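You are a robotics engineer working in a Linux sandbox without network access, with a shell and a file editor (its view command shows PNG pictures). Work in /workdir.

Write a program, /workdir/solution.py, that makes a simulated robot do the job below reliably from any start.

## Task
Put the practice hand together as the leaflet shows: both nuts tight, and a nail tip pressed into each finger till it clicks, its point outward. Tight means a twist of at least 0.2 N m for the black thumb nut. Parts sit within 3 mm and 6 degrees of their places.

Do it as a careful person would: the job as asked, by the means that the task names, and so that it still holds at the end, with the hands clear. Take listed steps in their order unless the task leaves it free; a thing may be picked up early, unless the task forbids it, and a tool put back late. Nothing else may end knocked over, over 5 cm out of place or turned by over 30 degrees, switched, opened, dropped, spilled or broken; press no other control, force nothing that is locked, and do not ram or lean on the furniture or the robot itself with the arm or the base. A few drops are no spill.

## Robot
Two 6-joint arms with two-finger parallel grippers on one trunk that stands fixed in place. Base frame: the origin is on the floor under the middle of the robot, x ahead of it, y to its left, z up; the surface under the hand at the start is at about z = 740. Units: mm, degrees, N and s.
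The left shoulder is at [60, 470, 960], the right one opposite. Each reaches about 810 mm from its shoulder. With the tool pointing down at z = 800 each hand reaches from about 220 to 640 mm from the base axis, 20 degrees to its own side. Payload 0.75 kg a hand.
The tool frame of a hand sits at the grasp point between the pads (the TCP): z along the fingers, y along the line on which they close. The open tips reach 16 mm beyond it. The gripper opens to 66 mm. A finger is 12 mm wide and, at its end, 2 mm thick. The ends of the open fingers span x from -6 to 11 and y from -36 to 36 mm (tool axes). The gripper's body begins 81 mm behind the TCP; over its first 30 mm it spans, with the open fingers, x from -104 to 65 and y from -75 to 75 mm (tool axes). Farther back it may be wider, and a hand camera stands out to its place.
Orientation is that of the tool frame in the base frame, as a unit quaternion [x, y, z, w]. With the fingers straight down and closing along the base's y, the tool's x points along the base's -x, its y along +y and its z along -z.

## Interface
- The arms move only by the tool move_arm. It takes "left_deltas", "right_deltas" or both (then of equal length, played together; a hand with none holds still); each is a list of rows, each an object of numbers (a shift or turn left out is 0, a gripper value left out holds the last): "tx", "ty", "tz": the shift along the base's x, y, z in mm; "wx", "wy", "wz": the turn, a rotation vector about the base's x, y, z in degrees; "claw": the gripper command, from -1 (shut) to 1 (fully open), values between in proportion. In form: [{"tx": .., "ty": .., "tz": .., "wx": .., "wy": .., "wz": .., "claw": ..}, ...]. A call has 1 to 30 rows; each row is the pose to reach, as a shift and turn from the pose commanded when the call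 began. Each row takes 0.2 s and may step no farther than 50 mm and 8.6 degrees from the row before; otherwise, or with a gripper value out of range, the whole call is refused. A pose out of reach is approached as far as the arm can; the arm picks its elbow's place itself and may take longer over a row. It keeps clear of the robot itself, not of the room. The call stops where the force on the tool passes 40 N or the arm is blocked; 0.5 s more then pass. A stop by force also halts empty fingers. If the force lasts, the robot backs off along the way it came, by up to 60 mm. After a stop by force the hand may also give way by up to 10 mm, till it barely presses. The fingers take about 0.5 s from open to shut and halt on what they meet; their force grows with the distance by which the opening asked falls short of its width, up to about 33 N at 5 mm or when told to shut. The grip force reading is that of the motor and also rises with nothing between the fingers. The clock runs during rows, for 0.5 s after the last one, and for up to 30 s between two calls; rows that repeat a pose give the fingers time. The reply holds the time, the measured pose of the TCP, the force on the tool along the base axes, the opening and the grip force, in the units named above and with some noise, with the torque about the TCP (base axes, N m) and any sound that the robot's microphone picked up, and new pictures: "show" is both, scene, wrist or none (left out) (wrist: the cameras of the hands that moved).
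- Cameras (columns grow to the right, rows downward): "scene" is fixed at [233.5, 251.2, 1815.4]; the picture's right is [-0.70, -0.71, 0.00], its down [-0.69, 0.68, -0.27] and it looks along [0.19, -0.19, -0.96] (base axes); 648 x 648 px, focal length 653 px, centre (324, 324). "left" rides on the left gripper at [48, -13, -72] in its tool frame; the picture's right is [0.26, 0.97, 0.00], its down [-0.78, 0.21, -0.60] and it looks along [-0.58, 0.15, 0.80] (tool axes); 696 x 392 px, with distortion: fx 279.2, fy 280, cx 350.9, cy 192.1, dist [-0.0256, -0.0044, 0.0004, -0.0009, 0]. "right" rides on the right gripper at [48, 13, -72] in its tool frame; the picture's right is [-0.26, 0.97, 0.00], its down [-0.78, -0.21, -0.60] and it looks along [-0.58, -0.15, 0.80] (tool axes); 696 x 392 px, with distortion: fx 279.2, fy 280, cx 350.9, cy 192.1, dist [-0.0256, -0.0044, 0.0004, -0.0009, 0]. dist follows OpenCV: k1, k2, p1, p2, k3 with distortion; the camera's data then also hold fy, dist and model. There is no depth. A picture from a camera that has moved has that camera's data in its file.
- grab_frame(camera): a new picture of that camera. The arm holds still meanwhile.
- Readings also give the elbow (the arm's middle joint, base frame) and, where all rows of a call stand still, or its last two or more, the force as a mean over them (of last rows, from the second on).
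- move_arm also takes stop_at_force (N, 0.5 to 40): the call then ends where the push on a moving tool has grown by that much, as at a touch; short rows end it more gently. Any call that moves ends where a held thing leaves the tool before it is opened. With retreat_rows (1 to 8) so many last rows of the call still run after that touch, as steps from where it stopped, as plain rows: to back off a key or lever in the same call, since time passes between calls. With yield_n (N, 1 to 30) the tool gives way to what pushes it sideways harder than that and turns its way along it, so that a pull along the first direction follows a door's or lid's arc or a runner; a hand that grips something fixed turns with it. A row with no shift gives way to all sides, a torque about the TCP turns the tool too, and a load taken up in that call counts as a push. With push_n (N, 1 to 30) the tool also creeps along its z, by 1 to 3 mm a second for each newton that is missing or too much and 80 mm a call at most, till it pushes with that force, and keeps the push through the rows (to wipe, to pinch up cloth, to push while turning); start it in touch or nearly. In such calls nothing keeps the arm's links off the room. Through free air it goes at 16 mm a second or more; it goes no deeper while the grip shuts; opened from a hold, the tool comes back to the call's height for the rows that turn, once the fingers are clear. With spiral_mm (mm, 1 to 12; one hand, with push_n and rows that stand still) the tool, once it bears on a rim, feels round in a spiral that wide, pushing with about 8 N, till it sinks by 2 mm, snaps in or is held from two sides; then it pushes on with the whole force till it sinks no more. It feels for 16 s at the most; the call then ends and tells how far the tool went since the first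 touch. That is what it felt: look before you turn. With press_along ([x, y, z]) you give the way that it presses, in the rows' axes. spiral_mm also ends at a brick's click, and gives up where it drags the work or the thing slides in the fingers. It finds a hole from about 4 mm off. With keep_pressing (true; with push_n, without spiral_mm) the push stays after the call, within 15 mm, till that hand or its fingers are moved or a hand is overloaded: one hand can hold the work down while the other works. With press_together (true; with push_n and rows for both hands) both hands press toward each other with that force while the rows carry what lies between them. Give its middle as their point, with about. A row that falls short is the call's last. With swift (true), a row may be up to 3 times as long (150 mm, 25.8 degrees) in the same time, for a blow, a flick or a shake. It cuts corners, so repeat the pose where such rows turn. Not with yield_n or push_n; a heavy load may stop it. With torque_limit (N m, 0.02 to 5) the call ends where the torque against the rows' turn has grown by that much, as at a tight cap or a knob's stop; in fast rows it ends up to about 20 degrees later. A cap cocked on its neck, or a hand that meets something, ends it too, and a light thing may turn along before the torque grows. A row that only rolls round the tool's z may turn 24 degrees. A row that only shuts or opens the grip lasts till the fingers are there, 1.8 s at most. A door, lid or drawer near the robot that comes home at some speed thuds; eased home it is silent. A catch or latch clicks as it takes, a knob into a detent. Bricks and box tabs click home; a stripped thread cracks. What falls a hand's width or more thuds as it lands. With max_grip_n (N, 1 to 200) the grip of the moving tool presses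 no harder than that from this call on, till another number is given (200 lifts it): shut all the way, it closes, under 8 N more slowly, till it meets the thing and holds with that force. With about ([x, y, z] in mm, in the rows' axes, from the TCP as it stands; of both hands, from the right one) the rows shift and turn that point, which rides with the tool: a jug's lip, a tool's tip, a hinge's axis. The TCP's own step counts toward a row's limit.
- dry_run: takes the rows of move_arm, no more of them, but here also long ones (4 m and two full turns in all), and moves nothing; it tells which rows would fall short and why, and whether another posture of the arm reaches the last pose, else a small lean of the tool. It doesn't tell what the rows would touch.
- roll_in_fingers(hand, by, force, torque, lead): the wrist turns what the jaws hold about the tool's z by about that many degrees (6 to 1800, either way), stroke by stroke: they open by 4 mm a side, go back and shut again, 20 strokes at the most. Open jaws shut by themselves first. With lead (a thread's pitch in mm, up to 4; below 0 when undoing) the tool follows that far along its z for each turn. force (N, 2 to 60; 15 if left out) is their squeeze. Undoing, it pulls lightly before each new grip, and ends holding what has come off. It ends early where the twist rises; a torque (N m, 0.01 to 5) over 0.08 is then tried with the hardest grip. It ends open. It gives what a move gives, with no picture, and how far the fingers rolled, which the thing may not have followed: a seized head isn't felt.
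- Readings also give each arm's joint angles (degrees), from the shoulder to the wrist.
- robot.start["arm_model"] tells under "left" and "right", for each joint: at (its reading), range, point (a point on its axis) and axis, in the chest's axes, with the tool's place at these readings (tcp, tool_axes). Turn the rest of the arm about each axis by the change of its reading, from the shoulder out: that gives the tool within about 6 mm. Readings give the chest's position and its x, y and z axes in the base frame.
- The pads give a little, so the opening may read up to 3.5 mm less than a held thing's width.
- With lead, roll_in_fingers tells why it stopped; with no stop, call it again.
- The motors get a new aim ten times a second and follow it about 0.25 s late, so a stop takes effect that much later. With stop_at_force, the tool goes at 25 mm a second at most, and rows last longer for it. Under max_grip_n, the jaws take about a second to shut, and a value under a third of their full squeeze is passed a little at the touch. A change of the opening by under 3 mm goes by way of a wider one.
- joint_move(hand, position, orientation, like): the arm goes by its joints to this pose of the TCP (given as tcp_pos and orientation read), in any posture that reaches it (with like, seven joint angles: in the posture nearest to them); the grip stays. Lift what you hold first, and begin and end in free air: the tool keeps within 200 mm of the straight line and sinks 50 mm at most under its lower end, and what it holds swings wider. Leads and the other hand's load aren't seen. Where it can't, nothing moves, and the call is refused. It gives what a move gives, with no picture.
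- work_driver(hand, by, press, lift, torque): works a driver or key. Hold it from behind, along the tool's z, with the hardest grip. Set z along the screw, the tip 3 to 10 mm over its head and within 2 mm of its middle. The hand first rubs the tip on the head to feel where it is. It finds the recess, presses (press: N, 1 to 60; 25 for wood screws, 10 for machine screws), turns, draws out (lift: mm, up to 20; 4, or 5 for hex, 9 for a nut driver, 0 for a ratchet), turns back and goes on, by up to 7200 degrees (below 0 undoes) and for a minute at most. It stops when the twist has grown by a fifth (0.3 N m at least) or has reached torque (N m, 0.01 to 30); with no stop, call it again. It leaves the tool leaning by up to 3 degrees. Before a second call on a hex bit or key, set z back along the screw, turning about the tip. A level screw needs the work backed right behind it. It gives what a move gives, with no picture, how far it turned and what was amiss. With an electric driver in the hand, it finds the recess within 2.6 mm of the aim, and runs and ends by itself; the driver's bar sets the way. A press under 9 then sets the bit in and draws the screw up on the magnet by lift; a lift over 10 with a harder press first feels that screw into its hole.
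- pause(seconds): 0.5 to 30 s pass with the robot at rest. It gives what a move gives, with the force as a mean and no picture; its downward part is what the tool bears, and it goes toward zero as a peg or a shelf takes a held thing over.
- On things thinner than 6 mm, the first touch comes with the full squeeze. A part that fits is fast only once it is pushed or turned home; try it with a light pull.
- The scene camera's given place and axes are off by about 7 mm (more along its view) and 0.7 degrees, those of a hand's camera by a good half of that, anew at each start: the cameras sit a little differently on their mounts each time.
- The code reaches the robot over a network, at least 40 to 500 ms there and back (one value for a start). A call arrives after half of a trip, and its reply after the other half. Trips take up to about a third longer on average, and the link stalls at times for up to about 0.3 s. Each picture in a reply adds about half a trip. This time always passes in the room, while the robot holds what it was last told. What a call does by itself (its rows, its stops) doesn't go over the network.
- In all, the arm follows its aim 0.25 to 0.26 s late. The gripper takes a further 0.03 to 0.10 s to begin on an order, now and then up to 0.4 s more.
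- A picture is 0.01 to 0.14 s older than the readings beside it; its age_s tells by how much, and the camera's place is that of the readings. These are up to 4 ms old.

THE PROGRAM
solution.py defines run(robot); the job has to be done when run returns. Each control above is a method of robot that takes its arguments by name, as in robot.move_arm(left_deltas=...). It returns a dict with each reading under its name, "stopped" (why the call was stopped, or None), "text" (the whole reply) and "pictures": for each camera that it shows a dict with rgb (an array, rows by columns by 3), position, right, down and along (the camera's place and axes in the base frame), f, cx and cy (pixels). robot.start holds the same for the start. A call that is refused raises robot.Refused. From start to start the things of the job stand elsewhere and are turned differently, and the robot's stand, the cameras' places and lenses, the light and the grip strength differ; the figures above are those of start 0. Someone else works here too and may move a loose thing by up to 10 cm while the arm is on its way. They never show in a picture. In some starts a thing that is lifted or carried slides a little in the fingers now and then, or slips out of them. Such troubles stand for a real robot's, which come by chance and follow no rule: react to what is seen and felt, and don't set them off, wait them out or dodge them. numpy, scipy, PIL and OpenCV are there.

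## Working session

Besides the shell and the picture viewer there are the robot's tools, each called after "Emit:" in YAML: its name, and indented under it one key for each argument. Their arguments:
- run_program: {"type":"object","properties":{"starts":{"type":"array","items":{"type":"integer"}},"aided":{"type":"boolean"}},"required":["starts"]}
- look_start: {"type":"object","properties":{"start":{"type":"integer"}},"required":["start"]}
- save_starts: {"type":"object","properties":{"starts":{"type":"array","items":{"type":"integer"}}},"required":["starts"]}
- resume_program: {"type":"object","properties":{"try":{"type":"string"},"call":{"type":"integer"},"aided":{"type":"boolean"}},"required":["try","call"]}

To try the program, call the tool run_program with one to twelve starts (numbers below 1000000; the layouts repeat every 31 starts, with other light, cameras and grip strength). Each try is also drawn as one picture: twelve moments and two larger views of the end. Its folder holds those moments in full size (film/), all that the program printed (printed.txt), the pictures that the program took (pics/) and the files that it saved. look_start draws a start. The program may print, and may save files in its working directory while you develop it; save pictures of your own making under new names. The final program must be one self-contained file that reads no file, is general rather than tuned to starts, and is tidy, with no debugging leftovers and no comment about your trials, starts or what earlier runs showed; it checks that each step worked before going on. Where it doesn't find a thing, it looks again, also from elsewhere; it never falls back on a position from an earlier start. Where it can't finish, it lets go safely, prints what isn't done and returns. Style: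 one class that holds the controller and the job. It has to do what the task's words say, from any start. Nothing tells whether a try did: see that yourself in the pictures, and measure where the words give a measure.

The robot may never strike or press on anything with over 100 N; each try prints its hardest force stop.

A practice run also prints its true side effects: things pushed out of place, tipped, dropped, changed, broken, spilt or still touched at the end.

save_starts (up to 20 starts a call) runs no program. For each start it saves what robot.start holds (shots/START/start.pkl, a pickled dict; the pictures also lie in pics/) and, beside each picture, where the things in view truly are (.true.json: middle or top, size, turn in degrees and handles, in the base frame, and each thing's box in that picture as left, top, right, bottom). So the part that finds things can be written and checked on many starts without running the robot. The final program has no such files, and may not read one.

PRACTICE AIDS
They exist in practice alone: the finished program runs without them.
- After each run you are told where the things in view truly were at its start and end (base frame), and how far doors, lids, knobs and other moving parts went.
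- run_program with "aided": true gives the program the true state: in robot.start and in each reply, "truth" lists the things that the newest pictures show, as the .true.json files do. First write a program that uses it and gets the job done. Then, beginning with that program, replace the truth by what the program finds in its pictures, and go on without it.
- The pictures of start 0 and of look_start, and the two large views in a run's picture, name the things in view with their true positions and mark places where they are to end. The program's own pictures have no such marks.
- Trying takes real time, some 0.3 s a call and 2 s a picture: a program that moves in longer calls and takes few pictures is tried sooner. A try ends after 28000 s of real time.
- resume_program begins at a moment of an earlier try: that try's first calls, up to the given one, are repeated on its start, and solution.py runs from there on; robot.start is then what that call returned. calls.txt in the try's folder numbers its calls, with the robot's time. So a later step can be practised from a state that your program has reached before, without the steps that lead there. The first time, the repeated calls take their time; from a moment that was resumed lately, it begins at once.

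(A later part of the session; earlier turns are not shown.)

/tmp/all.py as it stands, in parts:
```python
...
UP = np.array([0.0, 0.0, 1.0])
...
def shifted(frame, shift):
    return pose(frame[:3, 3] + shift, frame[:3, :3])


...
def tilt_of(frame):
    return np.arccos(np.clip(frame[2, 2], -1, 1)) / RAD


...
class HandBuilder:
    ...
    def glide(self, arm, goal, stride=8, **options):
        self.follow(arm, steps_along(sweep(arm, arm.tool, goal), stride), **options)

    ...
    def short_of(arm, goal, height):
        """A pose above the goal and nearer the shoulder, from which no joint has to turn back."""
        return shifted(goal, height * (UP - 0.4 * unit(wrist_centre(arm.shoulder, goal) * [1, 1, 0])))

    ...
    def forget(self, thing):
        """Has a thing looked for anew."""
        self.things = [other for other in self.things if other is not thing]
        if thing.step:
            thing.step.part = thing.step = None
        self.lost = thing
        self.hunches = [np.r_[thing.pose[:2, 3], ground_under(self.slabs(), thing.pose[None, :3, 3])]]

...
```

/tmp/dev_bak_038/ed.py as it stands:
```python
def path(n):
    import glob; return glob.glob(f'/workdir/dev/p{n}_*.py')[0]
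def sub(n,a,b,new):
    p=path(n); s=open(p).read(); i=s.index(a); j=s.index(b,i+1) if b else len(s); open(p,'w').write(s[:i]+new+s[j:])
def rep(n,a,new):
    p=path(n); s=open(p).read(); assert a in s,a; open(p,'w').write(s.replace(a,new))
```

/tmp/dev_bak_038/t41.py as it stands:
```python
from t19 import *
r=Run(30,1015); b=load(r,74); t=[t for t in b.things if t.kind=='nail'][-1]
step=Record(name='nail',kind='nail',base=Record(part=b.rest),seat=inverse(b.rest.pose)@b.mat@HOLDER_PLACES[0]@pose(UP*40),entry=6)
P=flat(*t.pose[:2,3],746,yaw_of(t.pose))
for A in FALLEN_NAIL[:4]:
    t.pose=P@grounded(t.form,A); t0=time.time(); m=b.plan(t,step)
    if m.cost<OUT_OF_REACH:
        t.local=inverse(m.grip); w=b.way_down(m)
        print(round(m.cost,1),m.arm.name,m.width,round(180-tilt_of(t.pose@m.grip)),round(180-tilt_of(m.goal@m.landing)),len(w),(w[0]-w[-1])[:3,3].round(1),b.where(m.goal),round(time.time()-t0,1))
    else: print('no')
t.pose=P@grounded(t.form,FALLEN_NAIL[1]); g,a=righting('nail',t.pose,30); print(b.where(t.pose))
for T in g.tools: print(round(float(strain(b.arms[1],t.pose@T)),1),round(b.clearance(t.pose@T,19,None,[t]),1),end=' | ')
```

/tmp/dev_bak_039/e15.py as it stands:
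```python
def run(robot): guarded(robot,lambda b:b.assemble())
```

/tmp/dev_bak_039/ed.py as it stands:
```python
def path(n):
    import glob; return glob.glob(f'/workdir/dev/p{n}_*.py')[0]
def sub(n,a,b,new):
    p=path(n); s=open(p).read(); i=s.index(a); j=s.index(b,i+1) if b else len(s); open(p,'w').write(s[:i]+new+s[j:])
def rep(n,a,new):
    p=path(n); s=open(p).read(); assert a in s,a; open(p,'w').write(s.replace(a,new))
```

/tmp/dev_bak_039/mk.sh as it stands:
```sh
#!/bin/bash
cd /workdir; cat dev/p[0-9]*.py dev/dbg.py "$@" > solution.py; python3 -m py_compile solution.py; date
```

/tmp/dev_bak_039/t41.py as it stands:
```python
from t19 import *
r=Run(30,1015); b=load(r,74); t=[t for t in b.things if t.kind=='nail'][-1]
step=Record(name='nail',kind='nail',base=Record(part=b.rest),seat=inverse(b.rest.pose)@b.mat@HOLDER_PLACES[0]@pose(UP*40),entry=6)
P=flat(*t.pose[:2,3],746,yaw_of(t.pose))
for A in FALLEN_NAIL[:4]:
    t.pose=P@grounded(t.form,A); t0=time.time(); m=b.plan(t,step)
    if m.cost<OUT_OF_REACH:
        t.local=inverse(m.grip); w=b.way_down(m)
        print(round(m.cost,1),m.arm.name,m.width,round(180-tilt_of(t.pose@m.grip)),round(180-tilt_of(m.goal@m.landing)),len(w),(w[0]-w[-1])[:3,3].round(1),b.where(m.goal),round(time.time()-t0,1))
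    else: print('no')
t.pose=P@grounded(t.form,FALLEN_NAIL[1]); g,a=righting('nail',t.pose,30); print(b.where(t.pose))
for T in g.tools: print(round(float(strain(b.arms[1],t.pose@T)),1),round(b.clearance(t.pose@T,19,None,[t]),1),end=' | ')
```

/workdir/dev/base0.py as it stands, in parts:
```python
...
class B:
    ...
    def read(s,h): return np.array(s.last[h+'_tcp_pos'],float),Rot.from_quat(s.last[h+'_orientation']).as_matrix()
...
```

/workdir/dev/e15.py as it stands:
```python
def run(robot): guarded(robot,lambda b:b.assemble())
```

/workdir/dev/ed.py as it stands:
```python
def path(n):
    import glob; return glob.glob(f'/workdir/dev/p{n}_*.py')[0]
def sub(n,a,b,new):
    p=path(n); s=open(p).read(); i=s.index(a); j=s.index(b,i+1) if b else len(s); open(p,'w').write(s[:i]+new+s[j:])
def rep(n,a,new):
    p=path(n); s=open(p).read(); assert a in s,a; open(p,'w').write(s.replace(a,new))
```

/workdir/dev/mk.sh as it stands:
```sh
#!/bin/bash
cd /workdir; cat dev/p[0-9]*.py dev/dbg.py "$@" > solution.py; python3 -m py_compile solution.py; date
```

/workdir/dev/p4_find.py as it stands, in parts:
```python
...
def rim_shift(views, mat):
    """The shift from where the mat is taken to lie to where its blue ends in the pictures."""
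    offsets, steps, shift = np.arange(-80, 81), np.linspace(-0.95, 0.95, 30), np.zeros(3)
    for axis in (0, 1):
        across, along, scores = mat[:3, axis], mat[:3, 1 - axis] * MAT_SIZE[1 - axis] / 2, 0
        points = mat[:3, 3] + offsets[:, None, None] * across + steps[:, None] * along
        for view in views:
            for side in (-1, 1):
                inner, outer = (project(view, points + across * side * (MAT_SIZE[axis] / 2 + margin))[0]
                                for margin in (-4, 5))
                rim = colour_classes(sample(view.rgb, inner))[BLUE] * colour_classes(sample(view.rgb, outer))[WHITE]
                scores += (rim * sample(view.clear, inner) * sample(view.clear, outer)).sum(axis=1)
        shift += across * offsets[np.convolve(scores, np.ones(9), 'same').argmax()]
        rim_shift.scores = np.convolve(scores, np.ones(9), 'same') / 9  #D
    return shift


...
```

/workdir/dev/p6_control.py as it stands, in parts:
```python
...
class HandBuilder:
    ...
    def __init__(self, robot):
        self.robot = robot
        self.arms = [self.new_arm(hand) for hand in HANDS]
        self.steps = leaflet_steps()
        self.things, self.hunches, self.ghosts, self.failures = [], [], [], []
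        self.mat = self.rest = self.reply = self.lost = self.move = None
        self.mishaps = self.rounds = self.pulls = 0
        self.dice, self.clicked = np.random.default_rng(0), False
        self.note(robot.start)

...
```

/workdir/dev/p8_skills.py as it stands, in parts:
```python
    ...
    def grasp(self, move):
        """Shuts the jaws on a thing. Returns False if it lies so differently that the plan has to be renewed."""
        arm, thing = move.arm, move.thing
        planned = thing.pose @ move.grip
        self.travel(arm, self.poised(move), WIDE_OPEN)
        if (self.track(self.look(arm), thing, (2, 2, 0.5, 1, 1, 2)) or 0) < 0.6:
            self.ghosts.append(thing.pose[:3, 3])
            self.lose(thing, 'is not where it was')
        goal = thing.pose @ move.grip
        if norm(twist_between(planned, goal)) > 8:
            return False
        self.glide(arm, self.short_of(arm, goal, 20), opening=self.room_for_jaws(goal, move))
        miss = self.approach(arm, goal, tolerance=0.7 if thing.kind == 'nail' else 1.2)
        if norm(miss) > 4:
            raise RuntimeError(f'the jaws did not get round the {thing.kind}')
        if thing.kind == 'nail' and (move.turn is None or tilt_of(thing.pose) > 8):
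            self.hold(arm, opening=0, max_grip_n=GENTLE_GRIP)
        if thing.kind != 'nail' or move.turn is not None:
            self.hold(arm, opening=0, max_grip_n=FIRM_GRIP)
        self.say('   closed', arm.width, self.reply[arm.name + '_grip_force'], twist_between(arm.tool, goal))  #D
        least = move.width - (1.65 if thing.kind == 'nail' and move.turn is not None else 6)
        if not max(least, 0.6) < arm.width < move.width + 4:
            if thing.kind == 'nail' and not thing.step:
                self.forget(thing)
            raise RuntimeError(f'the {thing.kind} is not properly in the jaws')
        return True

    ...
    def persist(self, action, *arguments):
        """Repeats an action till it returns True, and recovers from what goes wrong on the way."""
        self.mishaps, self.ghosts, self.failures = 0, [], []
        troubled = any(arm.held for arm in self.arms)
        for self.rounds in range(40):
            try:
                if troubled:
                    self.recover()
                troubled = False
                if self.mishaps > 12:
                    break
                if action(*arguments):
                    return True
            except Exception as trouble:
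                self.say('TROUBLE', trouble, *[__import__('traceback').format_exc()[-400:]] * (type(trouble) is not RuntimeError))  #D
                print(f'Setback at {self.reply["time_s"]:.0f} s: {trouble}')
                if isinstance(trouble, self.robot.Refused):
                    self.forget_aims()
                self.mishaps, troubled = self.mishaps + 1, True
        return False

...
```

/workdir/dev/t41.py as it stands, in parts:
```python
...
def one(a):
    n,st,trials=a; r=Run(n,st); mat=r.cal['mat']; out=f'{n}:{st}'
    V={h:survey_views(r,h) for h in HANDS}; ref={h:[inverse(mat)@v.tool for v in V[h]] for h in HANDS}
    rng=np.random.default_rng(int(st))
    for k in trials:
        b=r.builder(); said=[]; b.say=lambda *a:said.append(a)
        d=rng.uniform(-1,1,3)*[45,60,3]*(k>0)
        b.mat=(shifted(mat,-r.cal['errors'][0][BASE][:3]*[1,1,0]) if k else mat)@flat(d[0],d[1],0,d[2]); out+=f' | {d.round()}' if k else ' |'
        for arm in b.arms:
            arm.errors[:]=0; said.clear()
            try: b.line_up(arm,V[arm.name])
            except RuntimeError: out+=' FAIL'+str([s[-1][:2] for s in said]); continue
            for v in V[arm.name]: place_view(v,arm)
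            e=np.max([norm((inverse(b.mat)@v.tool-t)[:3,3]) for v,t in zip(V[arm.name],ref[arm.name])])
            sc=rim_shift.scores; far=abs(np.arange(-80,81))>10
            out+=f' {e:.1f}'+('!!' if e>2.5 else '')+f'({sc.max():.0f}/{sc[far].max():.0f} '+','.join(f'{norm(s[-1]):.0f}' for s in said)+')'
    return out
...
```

```bash
cd /workdir/dev; for s in 221 231; do grep -B6 "closed 0.0" ../runs/034_start$s/trace.txt | grep -E "MOVE|approach|closed|track" | sed -E 's/^(.* track [^]]*\]) \[.*/\1/' | cut -c1-170; done; echo; grep -h -A3 "MOVE nail" ../runs/038_start3{15,28,31,35}/trace.txt | grep -E "MOVE|closed" | cut -c1-110; sed -n 28,95p p5_plan.py; grep -n "nail" -A6 p3_models.py | head -50
```

```text
[696 1242] MOVE nail of the index finger 0.1 right [0.8 0. 0.5] [0. 0. 180.] [359.8 -4.8 796.4 -118.3 0.4] 
[698 1247] track nail 0.99 82 [0.68 0.37 -0.54 -0.04 0.58 -0.3]
[703 1253] approach [4. -1. -7.3] [1.9 -0.7 -0.9] [-1.3 0. -1.] [-1.4 0.4 -0.3] [-0.2 -0. 0.1]
[704 1254] closed 0.0 24.9 [-3.6 0.23 -3.72 -0.03 -0.02 0.09]
[712 1268] MOVE nail of the index finger 0.9 right [0.8 0. 0.5] [0. 0. 180.] [359.8 -4.8 796.4 -118.3 0.4] 
[714 1276] track nail 0.98 82 [-0.05 0.21 -0.68 -0.01 1.37 -0.01]
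[719 1282] approach [2.7 -0.6 -8.] [-0.1 -0.2 -2.3] [-0.7 0.1 -0.9] [-0.8 0.2 -0.8] [-0.2 0.1 -0.2]
[720 1283] closed 0.0 24.7 [-2.39 0.84 -2.34 -0.03 0.2 -0.15]
[728 1298] MOVE nail of the index finger 1.7 right [0.8 0. 0.5] [0. 0. 180.] [359.8 -4.8 796.4 -118.3 0.4] 
[730 1304] track nail 0.98 83 [-0.07 0.54 -0.66 -0.11 1.09 -0.01]
[735 1310] approach [2.5 -0.7 -8.5] [1.2 -0.7 -1.6] [0.3 -0.6 -0.8] [-0.4 -0. -0.2] [-0.1 0.2 -0.1]
[736 1312] closed 0.0 24.7 [-1.92 -0.45 -2.59 -0.29 0.01 0.2]
[655 1140] MOVE nail of the index finger 0.1 right [0.8 0. 0.5] [0. 0. 180.] [370.8 -46.7 796.9 -118.8 0.4] 
[657 1145] track nail 0.99 77 [0.78 -0.25 -0.4 -0.05 0.42 -0.15]
[661 1150] approach [2.5 -0.2 -7.1] [1.7 -0.4 -2.] [-0.2 -0.2 -0.6] [0.1 -0.2 -0.2]
[662 1150] closed 0.0 26.0 [-2.53 -0.33 -3.79 -0.22 0.05 0.17]

[622 1116] MOVE nail of the thumb 0.0 right [0.8 0. 0.5] [0. 0. 180.] [315.6 -64.8 796.9 -112.8 0.4] 
[633 1135] closed 12.5 32.9 [-0.3 -0.01 0.22 -0.03 0.14 -0.24]
[668 1179] MOVE nail of the index finger 0.1 right [0.8 0. 0.5] [0. 0. 180.] [382.5 -121.4 797.5 -76.9 1.] 
[675 1189] closed 12.7 33.1 [-1.37 -0.17 -0.1 0.1 -0.1 0.08]
[691 1211] MOVE nail of the middle finger 0.1 right [0.8 0. 0.5] [0. 0. 180.] [419.5 -118.9 796.6 -65.6 1.] 
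[698 1222] closed 12.7 33.7 [0.01 -0.56 -0.87 -0.02 -0.03 -0.35]
[714 1244] MOVE nail of the ring finger 0.1 right [0.8 0. 0.5] [0. 0. 180.] [442.7 -92.9 796. -56.5 0.7] 
[721 1256] closed 12.7 32.9 [0.1 -0.03 -0.01 -0.02 -0.15 0.04]
[747 1289] MOVE nail of the little finger 1.1 right [0.8 0. 0.5] [0. 0. 180.] [464.3 -64.9 796.5 -44.5 0.7] 
[754 1301] closed 12.7 32.8 [0.17 0.23 -0.81 -0.13 0.07 -0.26]
[622 1376] MOVE nail of the thumb 0.6 right [0.8 0. 0.5] [16. -0. 179.] [324.9 41.4 797.4 -148. 1.] 
[634 1399] closed 12.7 29.4 [-0.34 -1.02 0.06 -0.25 0.2 0.76]
[650 1426] MOVE nail of the index finger 0.1 right [0.8 0. 0.5] [0. 0. 180.] [344.7 -44.8 798.2 -112.2 0.5] 
[657 1438] closed 12.7 29.1 [-0.23 -0. -0.14 -0.19 0.08 0.09]
[675 1468] MOVE nail of the middle finger 0.1 right [0.8 0. 0.5] [0. 0. 180.] [375.2 -62.9 798.5 -102.2 0.4] 
[683 1481] closed 12.7 29.3 [-1.28 -0.44 -0.31 -0.07 0.11 0.06]
[700 1509] MOVE nail of the ring finger 0.1 right [0.8 0. 0.5] [0. 0. 180.] [411. -55.5 798. -93.3 0.2] 
[709 1524] closed 12.7 29.0 [-1.19 -0.29 0.09 0.07 0.09 0.08]
[725 1551] MOVE nail of the little finger 0.7 right [0.8 0. 0.5] [16. -0. 179.] [446.4 -45. 796.6 -81.3 1.3] 
[732 1563] closed 12.7 29.0 [-0.59 0.06 -0.18 -0.22 0.15 0.05]
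[609 1123] MOVE nail of the thumb 1.3 right [0.8 0. 0.5] [16. -0. 179.] [347.3 60. 797. -164.2 0.3] 
[619 1141] closed 12.7 26.2 [-0.69 0.69 0.56 0.05 0.22 0.04]
[653 1195] MOVE nail of the index finger 0.0 right [0.8 0. 0.5] [0. 0. 180.] [340.4 -25.9 797.7 -129.8 0.8] 
[661 1212] closed 12.7 25.7 [-0.62 0.18 -0.48 -0.13 -0.01 0.13]
[677 1234] MOVE nail of the middle finger 0.1 right [0.8 0. 0.5] [0. 0. 180.] [365.7 -53.2 797.5 -118.9 0.6] 
[686 1246] closed 12.7 26.2 [-0.27 0.45 0.92 0.16 0.03 0.04]
[702 1267] MOVE nail of the ring finger 0.0 right [0.8 0. 0.5] [0. 0. 180.] [401.8 -57.7 797.3 -109.2 0.3] 
[709 1278] closed 12.7 26.2 [-0.22 0.08 -0.59 0.2 -0.18 -0.02]
[736 1313] MOVE nail of the little finger 0.1 right [0.8 0. 0.5] [0. 0. 180.] [435.4 -58.5 796.6 -99.6 0.3] 
[744 1324] closed 12.7 26.2 [-0.34 -0.08 0.15 0.14 -0.04 0.14]
[642 1162] MOVE nail of the thumb 0.6 right [0.8 0. 0.5] [16. -0. 179.] [325.2 47.4 796.9 -153.2 0.9] 
[651 1178] closed 12.9 21.7 [-0.47 -0.15 -0.27 -0.43 0.28 0.45]
[668 1202] MOVE nail of the index finger 0.1 right [0.8 0. 0.5] [0. 0. 180.] [336.5 -37.9 797.8 -118.7 0.3] 
[676 1213] closed 12.9 21.8 [-0.65 -0.02 0.14 -0.2 0.12 -0.14]
[692 1234] MOVE nail of the middle finger 0.2 right [0.8 0. 0.5] [0. 0. 180.] [366.1 -59.5 799. -107.6 0.3] 
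[700 1246] closed 12.9 22.4 [-0.78 0.05 0.89 -0.06 0.11 0.01]
[716 1267] MOVE nail of the ring finger 0.1 right [0.8 0. 0.5] [0. 0. 180.] [401.5 -55.6 798.5 -98.4 0.2] 
[723 1278] closed 12.9 22.2 [-1.42 0.35 -0.58 -0.09 0.3 0.09]
[740 1300] MOVE nail of the little finger 0.6 right [0.8 0. 0.5] [0. 0. 180.] [436.5 -48.6 796.9 -86. 0.2] 
[747 1311] closed 12.9 22.2 [0.02 0.08 0.2 -0.34 0.02 0.19]

# Place and width of what the rest can be pulled by.
HANDLES = [((*POST, 24), 27.8), ((*STUDS[0], 24), 5.9)] + [((*pin, 16), 5.9) for pin in PINS]
# Where the jaws' tips may pinch a part: point, direction along the jaws, width, and cost.
PINCHES = {
    'riser': [((0, 0, z), yaw, 28, cost) for yaw in range(0, 180, 15) for z, cost in ((8, 0), (13, 0.8))],
    'nut': [((0, 0, z), yaw, 25.5, cost) for yaw in range(0, 180, 15) for z, cost in ((6, 0), (10, 1))],
    'bolster': [((x, 0, 14), 0, 48, abs(x) / 40) for x in (0, -22, 22, -45, 45)],
    'palm': [((x, 2.6, z), 0, 43.2, abs(x) / 40 + cost) for x in (0, -20, 22, -40) for z, cost in ((12.5, 0), (14, 1))],
    'dome': [((x, 0, z), 0, 58, z - 1.5 + cost) for x, cost in ((-40, 0), (-48, 0.6)) for z in (1.5, 2.5, 3.5)],
    **{kind: [((10 - length / 2, 0, 3.5), 0, 13.2, 0), ((6 - length / 2, 0, 3.5), 0, 13.2, 0.4),
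              ((tang + 10 - length / 2, 0, 7.5), 0, width, 0.3), ((length / 2 - 32, 0, 7), 0, width, 0.4),
              ((tang + 10 - length / 2, 0, 9.5), 0, width, 1.5)]
       for kind, (length, width, tang) in FINGERS.items()},
    'nail': [((0.8, 0, 0.5), 0, 14, 0)],
    'rest': [(place, yaw, width, 0) for place, width in HANDLES for yaw in range(0, 180, 30)],
}
# Where they pinch the rim of a part that stands on edge: places along it, place across it, and its thickness.
RIMS = {'palm': ((24, 38), 31, 10), 'dome': ((5, 25), 30, 14), 'bolster': ((0, -20, 20), 8, 28)}
# Where they pinch a part that lies on its back, and its width there.
HEELS = {'palm': ((-50, 0, 5), 57), 'dome': ((-48, 0, 5), 58), 'bolster': ((-52, 0, 11), 48),
         'nail': ((0.8, 0, 2.7), 14)}
# From where its heel comes as it is vaulted over, in halves of its length.
VAULT = np.array([2.3, 0, 1.8])


def tabled(rows):
    """Grips: the tool in the part's frame as it picks it up and puts it down, width, cost, further cost at a seat."""
    return Record(**dict(zip(('tools', 'landings', 'widths', 'costs', 'seating'), map(np.array, zip(*rows)))))


@lru_cache(None)
def grips_for(kind):
    """All grips on an upright part."""
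    leans = (0, -10, 10, -18, 18, -25, 25, -31, 31, -37, 37, 43)
    cants = (0, -9, 9, -18, 18, -27, 27) if kind in FINGERS else (0, -9, 9, -16, 16) if kind == 'bolster' else (0,)
    rows, nail = [], kind == 'nail'
    easy_leans = (15, 15) if nail else (28, 23)
    for point, yaw, width, cost in PINCHES[kind]:
        overhang = abs(point[0] + FINGERS[kind][0] / 2 - 10) / 12 if kind in FINGERS else 0
        rows += [(pose(point, tool_axes(yaw + flip, lean, cant)) @ pose(-TIP), width,
                  cost + (lean / easy_leans[lean > 0]) ** 2 + abs(cant) / 6 + 2 * (nail and not flip),
                  OUT_OF_REACH if cant or kind == 'dome' and abs(lean) > 20 else overhang)
                 for flip in (0, 180) for lean in leans for cant in cants if width > 14 or not cant]
    floor = PLATE_TOP + 1 if kind == 'rest' else FORMS[kind].points[:, 2].min()
    return tabled([(row[0], *row) for row in rows if all(
        carry(frame, form.points)[:, 2].min() > floor and
        (kind == 'rest' or gap((form, frame), (FORMS[kind], pose()), 0) > -0.3)
        for form, frame in gripper_bodies(row[0], row[1] + 1))])


def righting(kind, frame, cant):
    """Grips on a toppled part that are canted so much, and the attitude that the opposite cant gives it."""
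    if kind in HEELS:
        return turning_over(kind, rz(-yaw_of(frame)) @ frame[:3, :3], cant > 0)
    form, grips, slope = FORMS[kind], grips_for(kind), frame[2, :3]
    if kind == 'nut' and tilt_of(frame) > 160:
        cant, slope = 1.3 * cant, frame[1, :3]
    axis = unit(np.cross(UP, slope) * [1, kind in ROUND, 0])
    closing = grips.tools[:, :3, 1]
    usable = (abs(closing[:, 2]) * cant < 0.1) & (grips.widths > 14)
    if kind in ROUND:
        usable = abs(closing @ axis) > 0.99
    tools = pose(form.middle, turn(axis * (tilt_of(frame) - cant))) @ pose(-form.middle) @ grips.tools[usable]
    return (tabled(zip(tools, tools, grips.widths[usable], grips.costs[usable], grips.seating[usable])),
            grounded(form, turn(axis * (2 * cant - tilt_of(frame)))))


69:def nail_shape():
70-    """The origin is where the peg leaves the shell."""
71-    half = np.array([[-9.2, 1.2], [-7, 5.6], [-4, 6.9], [3, 7], [9, 6.7], [14, 5.3], [18, 2.7], [19.5, 0.7]])
72-    plan = np.vstack([half, half * [1, -1]])
73-    return shape((RED, np.vstack([prism(plan, 0, 2.7), prism(plan * [0.7, 0.3] + [1, 0], 4)])),
74-                 (RED, prism(oblong(8, 3), -6, 0.5)))
75-
--
99:    'nail': nail_shape(),
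100-}
101-ROUND = ('riser', 'nut')
102-NOSE_DOWN = ry(20)
103-# The sides on which each kind can lie, the right one first.
104-SIDES = {kind: [rx(0)] for kind in FORMS}
105-SIDES.update({kind: [rx(0), rx(90), rx(-90), rx(180)] for kind in FINGERS})
--
108:             nut=[*map(ry, (0, 55, 90))], nail=[*map(ry, (0, 90, -90))])
109-SYMMETRY = {'riser': 15, 'nut': 15, 'bolster': 180}
110-
111-# The gripper in its tool frame. A jaw's y counts from the inside of its tip.
112-TIP = np.array([2.8, 0.0, 16.0])
113-BLADE = np.array([[x, y, 16] for x in (-1.9, 7.6) for y in (0.15, 2.3)] +
114-                 [[x, y, -38] for x in (-21.1, 19.6) for y in (5.4, 23.5)])
```

```bash
cd /workdir/dev; python3 - <<'EOF'
import glob,re,numpy as np
vec=lambda s:[np.array(x.split(),float) for x in re.findall(r'\[([^\]]*)\]',s)][1:]
R=[]
for f in sorted(sum([glob.glob(f'/workdir/runs/0{n}*/trace.txt') for n in (29,32,34,38)],[])):
    L=open(f).read().split('\n'); n=0
    for i,l in enumerate(L):
        if 'MOVE nail' in l and 'relay' not in l and '[0.8 0. 0.5]' in l:
            blk=L[i+1:i+8]
            t=[x for x in blk if 'track nail' in x]; a=[x for x in blk if 'approach' in x]; c=[x for x in blk if 'closed' in x]
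            if not(t and a and c): continue
            held=[x for x in L[L.index(c[0]):L.index(c[0])+5] if 'track nail' in x]
            R.append((f.split('/')[3],float(c[0].split('closed')[1].split()[0]),vec(l)[1][0],*vec(t[0])[0][[0,2]],*vec(a[0])[-2],*vec(c[0])[0][[0,2]],vec(held[0])[0][2] if held else np.nan))
A=np.array([r[1:] for r in R]); np.set_printoptions(precision=2,suppress=True,linewidth=200)
ok=A[:,0]>12.35
print('width lean trackx trackz miss3 closedx closedz heldz',len(A),ok.sum())
for q in (2,10,50,90,98): print(q,np.nanpercentile(A[ok],q,axis=0))
for r,o in zip(R,ok):
    if not o: print(r[0],np.array(r[1:]))
B=A[ok&~np.isnan(A[:,-1])]; print(np.corrcoef(B.T)[[3,-2,-1]])
EOF
grep -n "def insert" -A75 p8_skills.py;  grep -n "def snap_in" -A50 p8_skills.py | head -80
```

```text
width lean trackx trackz miss3 closedx closedz heldz 247 233
2 [12.46  0.   -0.23 -0.8  -1.5  -0.54 -0.9  -2.11 -1.05 -0.62]
10 [12.6   0.    0.13 -0.64 -0.9  -0.3  -0.8  -1.49 -0.81 -0.29]
50 [12.7   0.    0.57 -0.51 -0.1   0.2  -0.3  -0.77 -0.26  0.03]
90 [12.9  16.    1.08 -0.4   0.5   0.6   0.3  -0.07  0.37  0.5 ]
98 [13.   28.    1.77 -0.28  0.6   1.07  0.7   0.37  0.95  1.  ]
029_start35 [12.1   0.    0.18 -0.67 -0.4   0.   -0.3  -0.56 -0.13  0.27]
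029_start35 [ 0.    0.   -1.96 -1.48 -0.2  -0.    0.6  -2.72 -2.67  0.36]
029_start35 [ 0.   16.   -0.73 -1.73 -0.2  -0.    0.6  -2.72 -2.67  0.36]
029_start35 [ 0.   16.    3.03  0.36  0.5  -0.1  -0.7   0.14 -1.99  0.21]
029_start35 [ 0.   28.    0.08  0.21  0.2  -0.2  -0.1   0.87 -0.54  0.2 ]
029_start35 [ 0.   16.   -1.12  0.2   0.2  -0.1  -0.4  -0.88 -1.31   nan]
029_start42 [ 9.2  16.   -0.23 -1.2  -0.3   0.1  -0.2  -1.98  0.2  -2.26]
029_start42 [10.1   0.   -0.22  0.67 -0.3  -0.2  -0.5  -0.35 -0.75  0.15]
032_start131 [12.2   0.    0.52 -0.47 -1.1   0.4  -0.8  -1.83 -0.64  0.22]
034_start221 [ 0.    0.    0.68 -0.54 -1.4   0.4  -0.3  -3.6  -3.72 -0.68]
034_start221 [ 0.    0.   -0.05 -0.68 -0.8   0.2  -0.8  -2.39 -2.34 -0.66]
034_start221 [ 0.    0.   -0.07 -0.66 -0.4  -0.   -0.2  -1.92 -2.59 -0.66]
034_start231 [ 0.    0.    0.78 -0.4  -0.2  -0.2  -0.6  -2.53 -3.79 -0.4 ]
034_start233 [12.3   0.    0.78 -0.44  0.    0.3  -0.6  -1.09 -0.64 -0.46]
[[-0.01 -0.06  0.06  1.    0.03  0.03  0.    0.03 -0.02  0.18]
 [-0.15 -0.13  0.09 -0.02 -0.16  0.08  0.67 -0.02  1.   -0.14]
 [ 0.07  0.15  0.19  0.18  0.24  0.21  0.03  0.14 -0.14  1.  ]]
210:    def insert(self, move, step):
211-        """Brings the held part over its seat, slides it home and lets go."""
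212-        arm, thing, self.clicked = move.arm, move.thing, False
213-        for attempt in range(12):
214-            self.take_aim(move, step)
215-            if self.slide_on(move, step, attempt):
216-                break
217-            self.glide(arm, shifted(arm.tool, UP * (step.entry + 10 - self.offset(thing, step)[2])), 3)
218-            if step.kind == 'nail' and (tilt_of(thing.local @ move.grip) > 10 or attempt == 6):
219-                self.level(move)
220-        else:
221-            raise RuntimeError(f'the {step.name} does not go on')
222-        self.say('  seated', self.offset(thing, step))  #D
223-        if step.kind == 'nail' and self.clicked:
224-            step.part, thing.step = thing, step
225-        self.release(move)
226-        if not step.part:
227-            self.inspect(arm, thing, self.seat_of(step) @ move.turn @ pose(UP * step.stop))
228-
229-    def at_fingertip(self, nail, step, shift, width):
230-        """How to bring the jaws to a point near a nail that is on its finger."""
231-        grips = grips_for('nail')
232-        return self.easiest_grip(nail, nail.pose[None], pose(shift) @ grips.tools, grips.costs, width,
233-                                 [nail, step.base.part])
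234-
235-    def push_home(self, nail, step):
236-        """Presses on a nail that stands in its socket. Returns True if it clicks."""
237-        move = self.at_fingertip(nail, step, 6 * UP, 0)
238-        if move.cost >= OUT_OF_REACH:
239-            return False
240-        arm, goal = move.arm, nail.pose @ move.grip
241-        self.travel(arm, self.short_of(arm, goal, 16), 5)
242-        self.approach(arm, goal)
243-        for force in (3, 8, 14, 20, 25, 30):
244-            if not self.clicked:
245-                self.press(arm, -force * UP)
246-                self.say('  push', force, twist_between(goal, arm.tool)[:3], arm.force)  #D
247-        self.press(arm, 0 * UP, 1)
248-        self.glide(arm, shifted(arm.tool, UP * 30), 5)
249-        self.hold(arm, opening=WIDE_OPEN)
250-        self.inspect(arm, nail, self.seat_of(step))
251-        return self.clicked
252-
253-    def inspect(self, arm, thing, expected):
254-        """Measures a part that has just been let go, starting from where it was and from where it should be."""
255-        view, before = self.look(arm), self.rest.pose
256-        self.track(view, self.rest)
257-        best = max((fit([view], thing.form, self.rest.pose @ inverse(before) @ prior, loose(0.6, 0.6, 1, 1, 1, 1.5),
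258-                        self.bodies(thing) + [(MAT, self.mat)], (6, 3, 2)) for prior in (expected, thing.pose)),
259-                   key=lambda one: one.score - 0.02 * norm(twist_between(one.pose, expected)))
260-        thing.pose, thing.spread = best.pose, best.spread
261-        self.say('  final', round(best.score, 2), twist_between(self.rest.pose @ inverse(before) @ expected, thing.pose))  #D
262-        if best.score < 0.55:
263-            self.lose(thing, 'is not on its seat')
264-
265-    def carry_out(self, move, step=None):
266-        if move.cost >= OUT_OF_REACH:
267-            self.lose(move.thing, 'is out of reach')
268-        self.move = move
269-        self.say('MOVE', step.name if step else '~' + move.thing.kind, round(move.cost, 1), move.arm.name, carry(move.grip, TIP), turn_vector(move.grip[:3, :3] @ DOWN).round(), self.where(move.goal), 'relay' * (move.turn is None))  #D
270-        if self.grasp(move):
271-            self.lift(move)
272-            if move.turn is None:
273-                self.set_down(move)
274-            else:
275-                self.insert(move, step)
276-        self.move = None
277-
278-    def true_up(self, step):
279-        """Looks whether a nail is still on, and swings its finger back if that has been pushed askew on its peg.
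280-
281-        Returns True once it lies true.
282-        """
283-        if not self.fit_part(step):
284-            return False
285-        nail, finger = step.part, step.base.part
195:    def snap_in(self, move, step, aim, insistent):
196-        """Presses the held nail into its socket. Returns True if it has clicked, or gone all but home."""
197-        arm, nail = move.arm, move.thing
198-        self.press(arm, -3 * UP - 1.4 * (self.offset(nail, step) - aim) * [1, 1, 0])
199-        self.say('  press', 3, aim, '->', self.offset(nail, step), arm.force, arm.width)  #D
200-        for force in (7, 12, 16, 20, 24, 28):
201-            if force <= 20 or insistent or self.offset(nail, step)[2] < 2.5:
202-                self.bear_down(move, step, (force,), -4, aim)
203-            if arm.width < nail.width - 1 and not self.clicked:
204-                raise RuntimeError(f'the {step.name} has rolled over in the jaws')
205-        if self.clicked or self.offset(nail, step)[2] > 2:
206-            return self.clicked
207-        self.track_held(self.look(arm), arm)
208-        return self.clicked or tilt_of(nail.pose) < 10 and self.offset(nail, step)[2] < 1.2
209-
210-    def insert(self, move, step):
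211-        """Brings the held part over its seat, slides it home and lets go."""
212-        arm, thing, self.clicked = move.arm, move.thing, False
213-        for attempt in range(12):
214-            self.take_aim(move, step)
215-            if self.slide_on(move, step, attempt):
216-                break
217-            self.glide(arm, shifted(arm.tool, UP * (step.entry + 10 - self.offset(thing, step)[2])), 3)
218-            if step.kind == 'nail' and (tilt_of(thing.local @ move.grip) > 10 or attempt == 6):
219-                self.level(move)
220-        else:
221-            raise RuntimeError(f'the {step.name} does not go on')
222-        self.say('  seated', self.offset(thing, step))  #D
223-        if step.kind == 'nail' and self.clicked:
224-            step.part, thing.step = thing, step
225-        self.release(move)
226-        if not step.part:
227-            self.inspect(arm, thing, self.seat_of(step) @ move.turn @ pose(UP * step.stop))
228-
229-    def at_fingertip(self, nail, step, shift, width):
230-        """How to bring the jaws to a point near a nail that is on its finger."""
231-        grips = grips_for('nail')
232-        return self.easiest_grip(nail, nail.pose[None], pose(shift) @ grips.tools, grips.costs, width,
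233-                                 [nail, step.base.part])
234-
235-    def push_home(self, nail, step):
236-        """Presses on a nail that stands in its socket. Returns True if it clicks."""
237-        move = self.at_fingertip(nail, step, 6 * UP, 0)
238-        if move.cost >= OUT_OF_REACH:
239-            return False
240-        arm, goal = move.arm, nail.pose @ move.grip
241-        self.travel(arm, self.short_of(arm, goal, 16), 5)
242-        self.approach(arm, goal)
243-        for force in (3, 8, 14, 20, 25, 30):
244-            if not self.clicked:
245-                self.press(arm, -force * UP)
```

```bash
cd /workdir/dev; python3 - <<'EOF'
import glob,re,numpy as np
vec=lambda s:[np.array(x.split(),float) for x in re.findall(r'\[([^\]]*)\]',s)][1:]
R=[]
for f in sorted(sum([glob.glob(f'/workdir/runs/0{n}*/trace.txt') for n in (32,34,38)],[])):
    L=open(f).read().split('\n'); M=[i for i,l in enumerate(L) if ' MOVE ' in l or 'TRUE' in l]+[len(L)]
    for i,j in zip(M,M[1:]):
        l=L[i]
        if 'MOVE nail' in l and 'relay' not in l and '[0.8 0. 0.5]' in l:
            blk=L[i+1:j]
            t=[x for x in blk if 'track nail' in x]; c=[x for x in blk if 'closed' in x]
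            if len(t)<2 or not c or float(c[0].split('closed')[1].split()[0])<5: continue
            h=0.5-vec(c[0])[0][2]-vec(t[1])[0][2]
            sn=[k for k,x in enumerate(blk) if 'snap' in x]
            force=[x.split('press')[1].split()[0] for x in blk[sn[0]:sn[0]+2] if ' press ' in x] if sn else []
            R.append((h,sum(' press 3 ' in x for x in blk),float(force[0]) if force else np.nan,any('push' in x for x in blk),[x.split('TROUBLE')[1][-28:] for x in blk if 'TROUBLE' in x],f.split('/')[3]))
R.sort(key=lambda r:r[0])
for lo,hi in ((-3,-.6),(-.6,-.2),(-.2,.2),(.2,.6),(.6,1),(1,1.4),(1.4,3)):
    S=[r for r in R if lo<=r[0]<hi]
    if S: print(lo,hi,len(S),'tries',np.mean([r[1] for r in S]).round(1),'force',np.nanmean([r[2] for r in S]).round(1),'nosnap',sum(np.isnan(r[2]) for r in S),'push',sum(r[3] for r in S),[(r[5][1:3],r[4]) for r in S if r[4]])
EOF
grep -n "HOLDER" p3_models.py; cat /tmp/t41.txt | wc -l; grep -E '!!|FAIL' /tmp/t41.txt | cut -c1-200
```

```text
-3 -0.6 1 tries 0.0 force nan nosnap 1 push 0 [('38', ['nger has shifted in the jaws'])]
-0.6 -0.2 9 tries 1.0 force 16.7 nosnap 3 push 3 []
-0.2 0.2 21 tries 1.0 force 16.2 nosnap 3 push 3 []
0.2 0.6 41 tries 1.5 force 15.6 nosnap 2 push 0 [('32', ['humb has shifted in the jaws']), ('32', ['little finger does not go on'])]
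0.6 1 51 tries 1.1 force 15.6 nosnap 2 push 0 [('32', [' the nail is not on its seat'])]
1 1.4 36 tries 1.0 force 16.3 nosnap 1 push 1 [('32', [' the nail is not on its seat', ' the nail is out of reach', ' the nail is out of reach', ' the nail is out of reach', ' the nail is out of reach', ' the nail is out of reach', ' the nail is out of reach', ' the nail is out of reach', ' the nail is out of reach', ' the nail is out of reach', ' the nail is out of reach', ' the nail is out of reach', ' the nail is out of reach'])]
1.4 3 11 tries 1.1 force 16.0 nosnap 1 push 1 [('38', [' the nail is out of reach', ' the nail is out of reach'])]
85:HOLDER = shape((WHITE, prism(oblong(19.3, 10.4, 1.4), -12, -0.1)))
86:HOLDER_PLACES = [flat(-44.7, -150 - 50 * index, 12, 180) for index in range(5)]
6<stdin>:19: RuntimeWarning: Mean of empty slice
```

```bash
cd /workdir/dev; python3 - <<'EOF'
from ed import *
rep(5,"'nail': [((0.8, 0, 0.5), 0, 14, 0)],","'nail': [((0.8, 0, 0.25), 0, 14, 0)],")
rep(8,'''            return False
        self.glide(arm, self.short_of(arm, goal, 20), opening''','''            return False
        if thing.kind == 'nail' and tilt_of(thing.pose) <= 8:
            # Jaws that shut a little too high slide off over the nail's back.
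            goal = shifted(goal, -0.6 * UP * min(self.empty_grips, 2))
        self.glide(arm, self.short_of(arm, goal, 20), opening''')
rep(8,'''            if thing.kind == 'nail' and not thing.step:
                self.forget(thing)
            raise''','''            self.empty_grips += arm.width < 2
            if thing.kind == 'nail' and not thing.step:
                self.forget(thing)
            raise''')
rep(8,'self.mishaps, self.ghosts, self.failures = 0, [], []','self.mishaps, self.empty_grips, self.ghosts, self.failures = 0, 0, [], []')
rep(6,'self.mishaps = self.rounds = self.pulls = 0','self.mishaps = self.empty_grips = self.rounds = self.pulls = 0')
EOF
for i in $(seq 56); do pgrep -f t41.py >/dev/null || break; sleep 10; done; wc -l /tmp/t41.txt; grep -E '!!|FAIL|Error' /tmp/t41.txt | cut -c1-200
```

```text
60 /tmp/t41.txt
34:223 | [ 35. -11.   1.] 20.2!!(62/15 9,23,2) 0.3(113/9 1,0,0) | [-17.  24.  -2.] 20.2!!(62/15 7,2,2) 0.3(113/9 1,0,0)
32:178 | [ 23. -54.  -3.] 99.9!!(13/4 5,5,1) 0.2(131/10 16,76,0) | [ 23. -27.   1.] 0.4(121/5 0,0,0) 0.2(131/10 1,0,0)
```

```bash
cd /workdir/dev; python3 - <<'EOF'
from ed import *
rep(4,'np.arange(-80, 81)','np.arange(-140, 141)')
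EOF
sed -i 's/np.arange(-80,81)/np.arange(-140,141)/' t41.py; time python3 t41.py 11 32:178 40 26 | cut -c1-170; python3 - <<'EOF'
import re,numpy as np
s=open('/tmp/t41.txt').read(); a=np.array(re.findall(r'([\d.]+)!*\((\d+)/(\d+)',s),float); print(np.percentile(a[:,0],[50,90,97]),np.sort(a[:,1])[:12],np.sort(a[:,2]/a[:,1])[-8:].round(2))
EOF
```

```text
32:178 | [ 23. -54.  -3.] 0.4(121/12 94,0,0) 0.2(131/10 0,0,0) | [ 23. -27.   1.] 0.4(121/12 0,0,0) 0.2(131/10 1,0,0)
40:378 | [  6. -44.  -2.] 28.5!!(61/10 18,2,2) 0.3(117/8 0,0,0) | [-44. -34.   2.] 28.6!!(61/10 20,2,2) 0.2(117/8 0,0,0)
40:409 | [-17. -17.  -3.] 0.7(63/11 11,2,2) 0.6(105/8 0,0,0) | [ 33. -37.  -3.] 0.4(62/11 11,7,2) 0.6(105/8 0,0,0)
26:10 | [ 41. -35.   2.] 0.5(77/9 0,1,1) 0.2(121/6 1,0,0) | [-32.   2.  -2.] 0.5(77/9 0,1,1) 0.2(121/6 1,0,0)
26:11 | [-33.  -0.   1.] 0.3(133/9 0,0,0) 0.3(115/9 1,0,0) | [-42. -42.   3.] 0.3(133/9 0,0,0) 0.3(115/9 1,0,0)
26:12 | [-22.  54.  -2.] 0.2(91/6 1,2,2) 0.3(121/5 0,0,0) | [-29. -18.  -2.] 0.2(91/6 1,2,2) 0.3(121/5 0,0,0)
26:13 | [33. 43.  2.] 0.5(76/9 0,0,0) 0.2(108/21 1,0,0) | [-21. -51.   3.] 0.5(76/9 1,0,0) 1.4(107/21 1,0,0)
26:14 | [ 30. -17.   1.] 0.2(103/5 0,0,0) 0.2(104/14 0,1,1) | [32. 17.  0.] 0.2(103/5 0,0,0) 0.2(104/14 0,1,1)
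26:3 | [-37. -32.   2.] 0.5(75/5 0,0,0) 0.2(117/7 0,0,0) | [  7. -49.  -0.] 0.5(75/5 0,0,0) 0.3(117/8 0,0,0)
26:32 | [-31.   9.  -1.] 0.5(79/4 0,1,1) 0.3(112/13 1,0,0) | [-16.  22.   3.] 0.4(79/4 0,1,1) 0.3(112/13 1,0,0)
26:38 | [ -1. -30.   1.] 0.2(94/14 1,1,1) 0.4(112/9 0,0,0) | [12. 52. -3.] 0.2(94/14 0,1,1) 0.4(111/9 1,0,0)
26:4 | [40.  1.  3.] 0.2(89/6 0,0,0) 0.4(111/13 0,0,0) | [-38.  13.  -1.] 0.2(90/6 0,0,0) 0.3(111/13 0,0,0)
26:46 | [ 37. -51.  -1.] 0.3(130/8 0,1,1) 0.3(134/4 0,0,0) | [11. 52. -2.] 0.3(130/8 0,1,1) 0.4(134/4 0,0,0)
26:6 | [  3. -19.  -1.] 0.5(73/9 8,2,2) 0.2(107/7 0,0,0) | [-11.  58.   1.] 0.5(73/9 2,2,2) 0.2(107/7 0,0,0)
26:9 | [ 33. -26.   1.] 0.4(74/6 1,1,1) 0.2(95/5 0,0,0) | [25. 26.  2.] 0.4(74/6 1,1,1) 0.2(95/5 0,0,0)
[0.3   0.6   0.883] [13. 54. 54. 62. 62. 62. 62. 67. 67. 68. 68. 70.] [0.19 0.2  0.2  0.22 0.22 0.24 0.24 0.31]
real	1m56.820s
user	3m4.103s
sys	0m1.818s
```

```bash
cd /workdir/dev; sed -n 384,402p p8_skills.py; bash mk.sh dev/e15.py
```

```text
                break
            if arm.width < 15:
                raise RuntimeError(f'the jaws slid off the {step.name}')
            self.hold(arm, opening=38)
            self.roll(arm, -STROKE - arm.joints[5], 23)
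            friction.append(-self.twist(arm))
        self.hold(arm, opening=38)
        self.glide(arm, shifted(arm.tool, UP * 30))
        self.hold(arm, opening=WIDE_OPEN)
        self.track(self.look(arm), nut, (0.3, 0.3, 4, 0.1, 0.1, 0.1))
        self.say('NOTE nut', self.offset(nut, step))  #D
        print(f'The {step.name} has been twisted with {torque:.2f} N m.')
        return torque > TIGHT_TORQUE and self.offset(nut, step)[2] < 3

    # ------------------------------------------------------------ the job

    def search(self, kind):
        """Looks for a kind of thing where it was last seen or there is a hint of it, and all over the table."""
        visited = []
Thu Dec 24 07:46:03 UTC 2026
```

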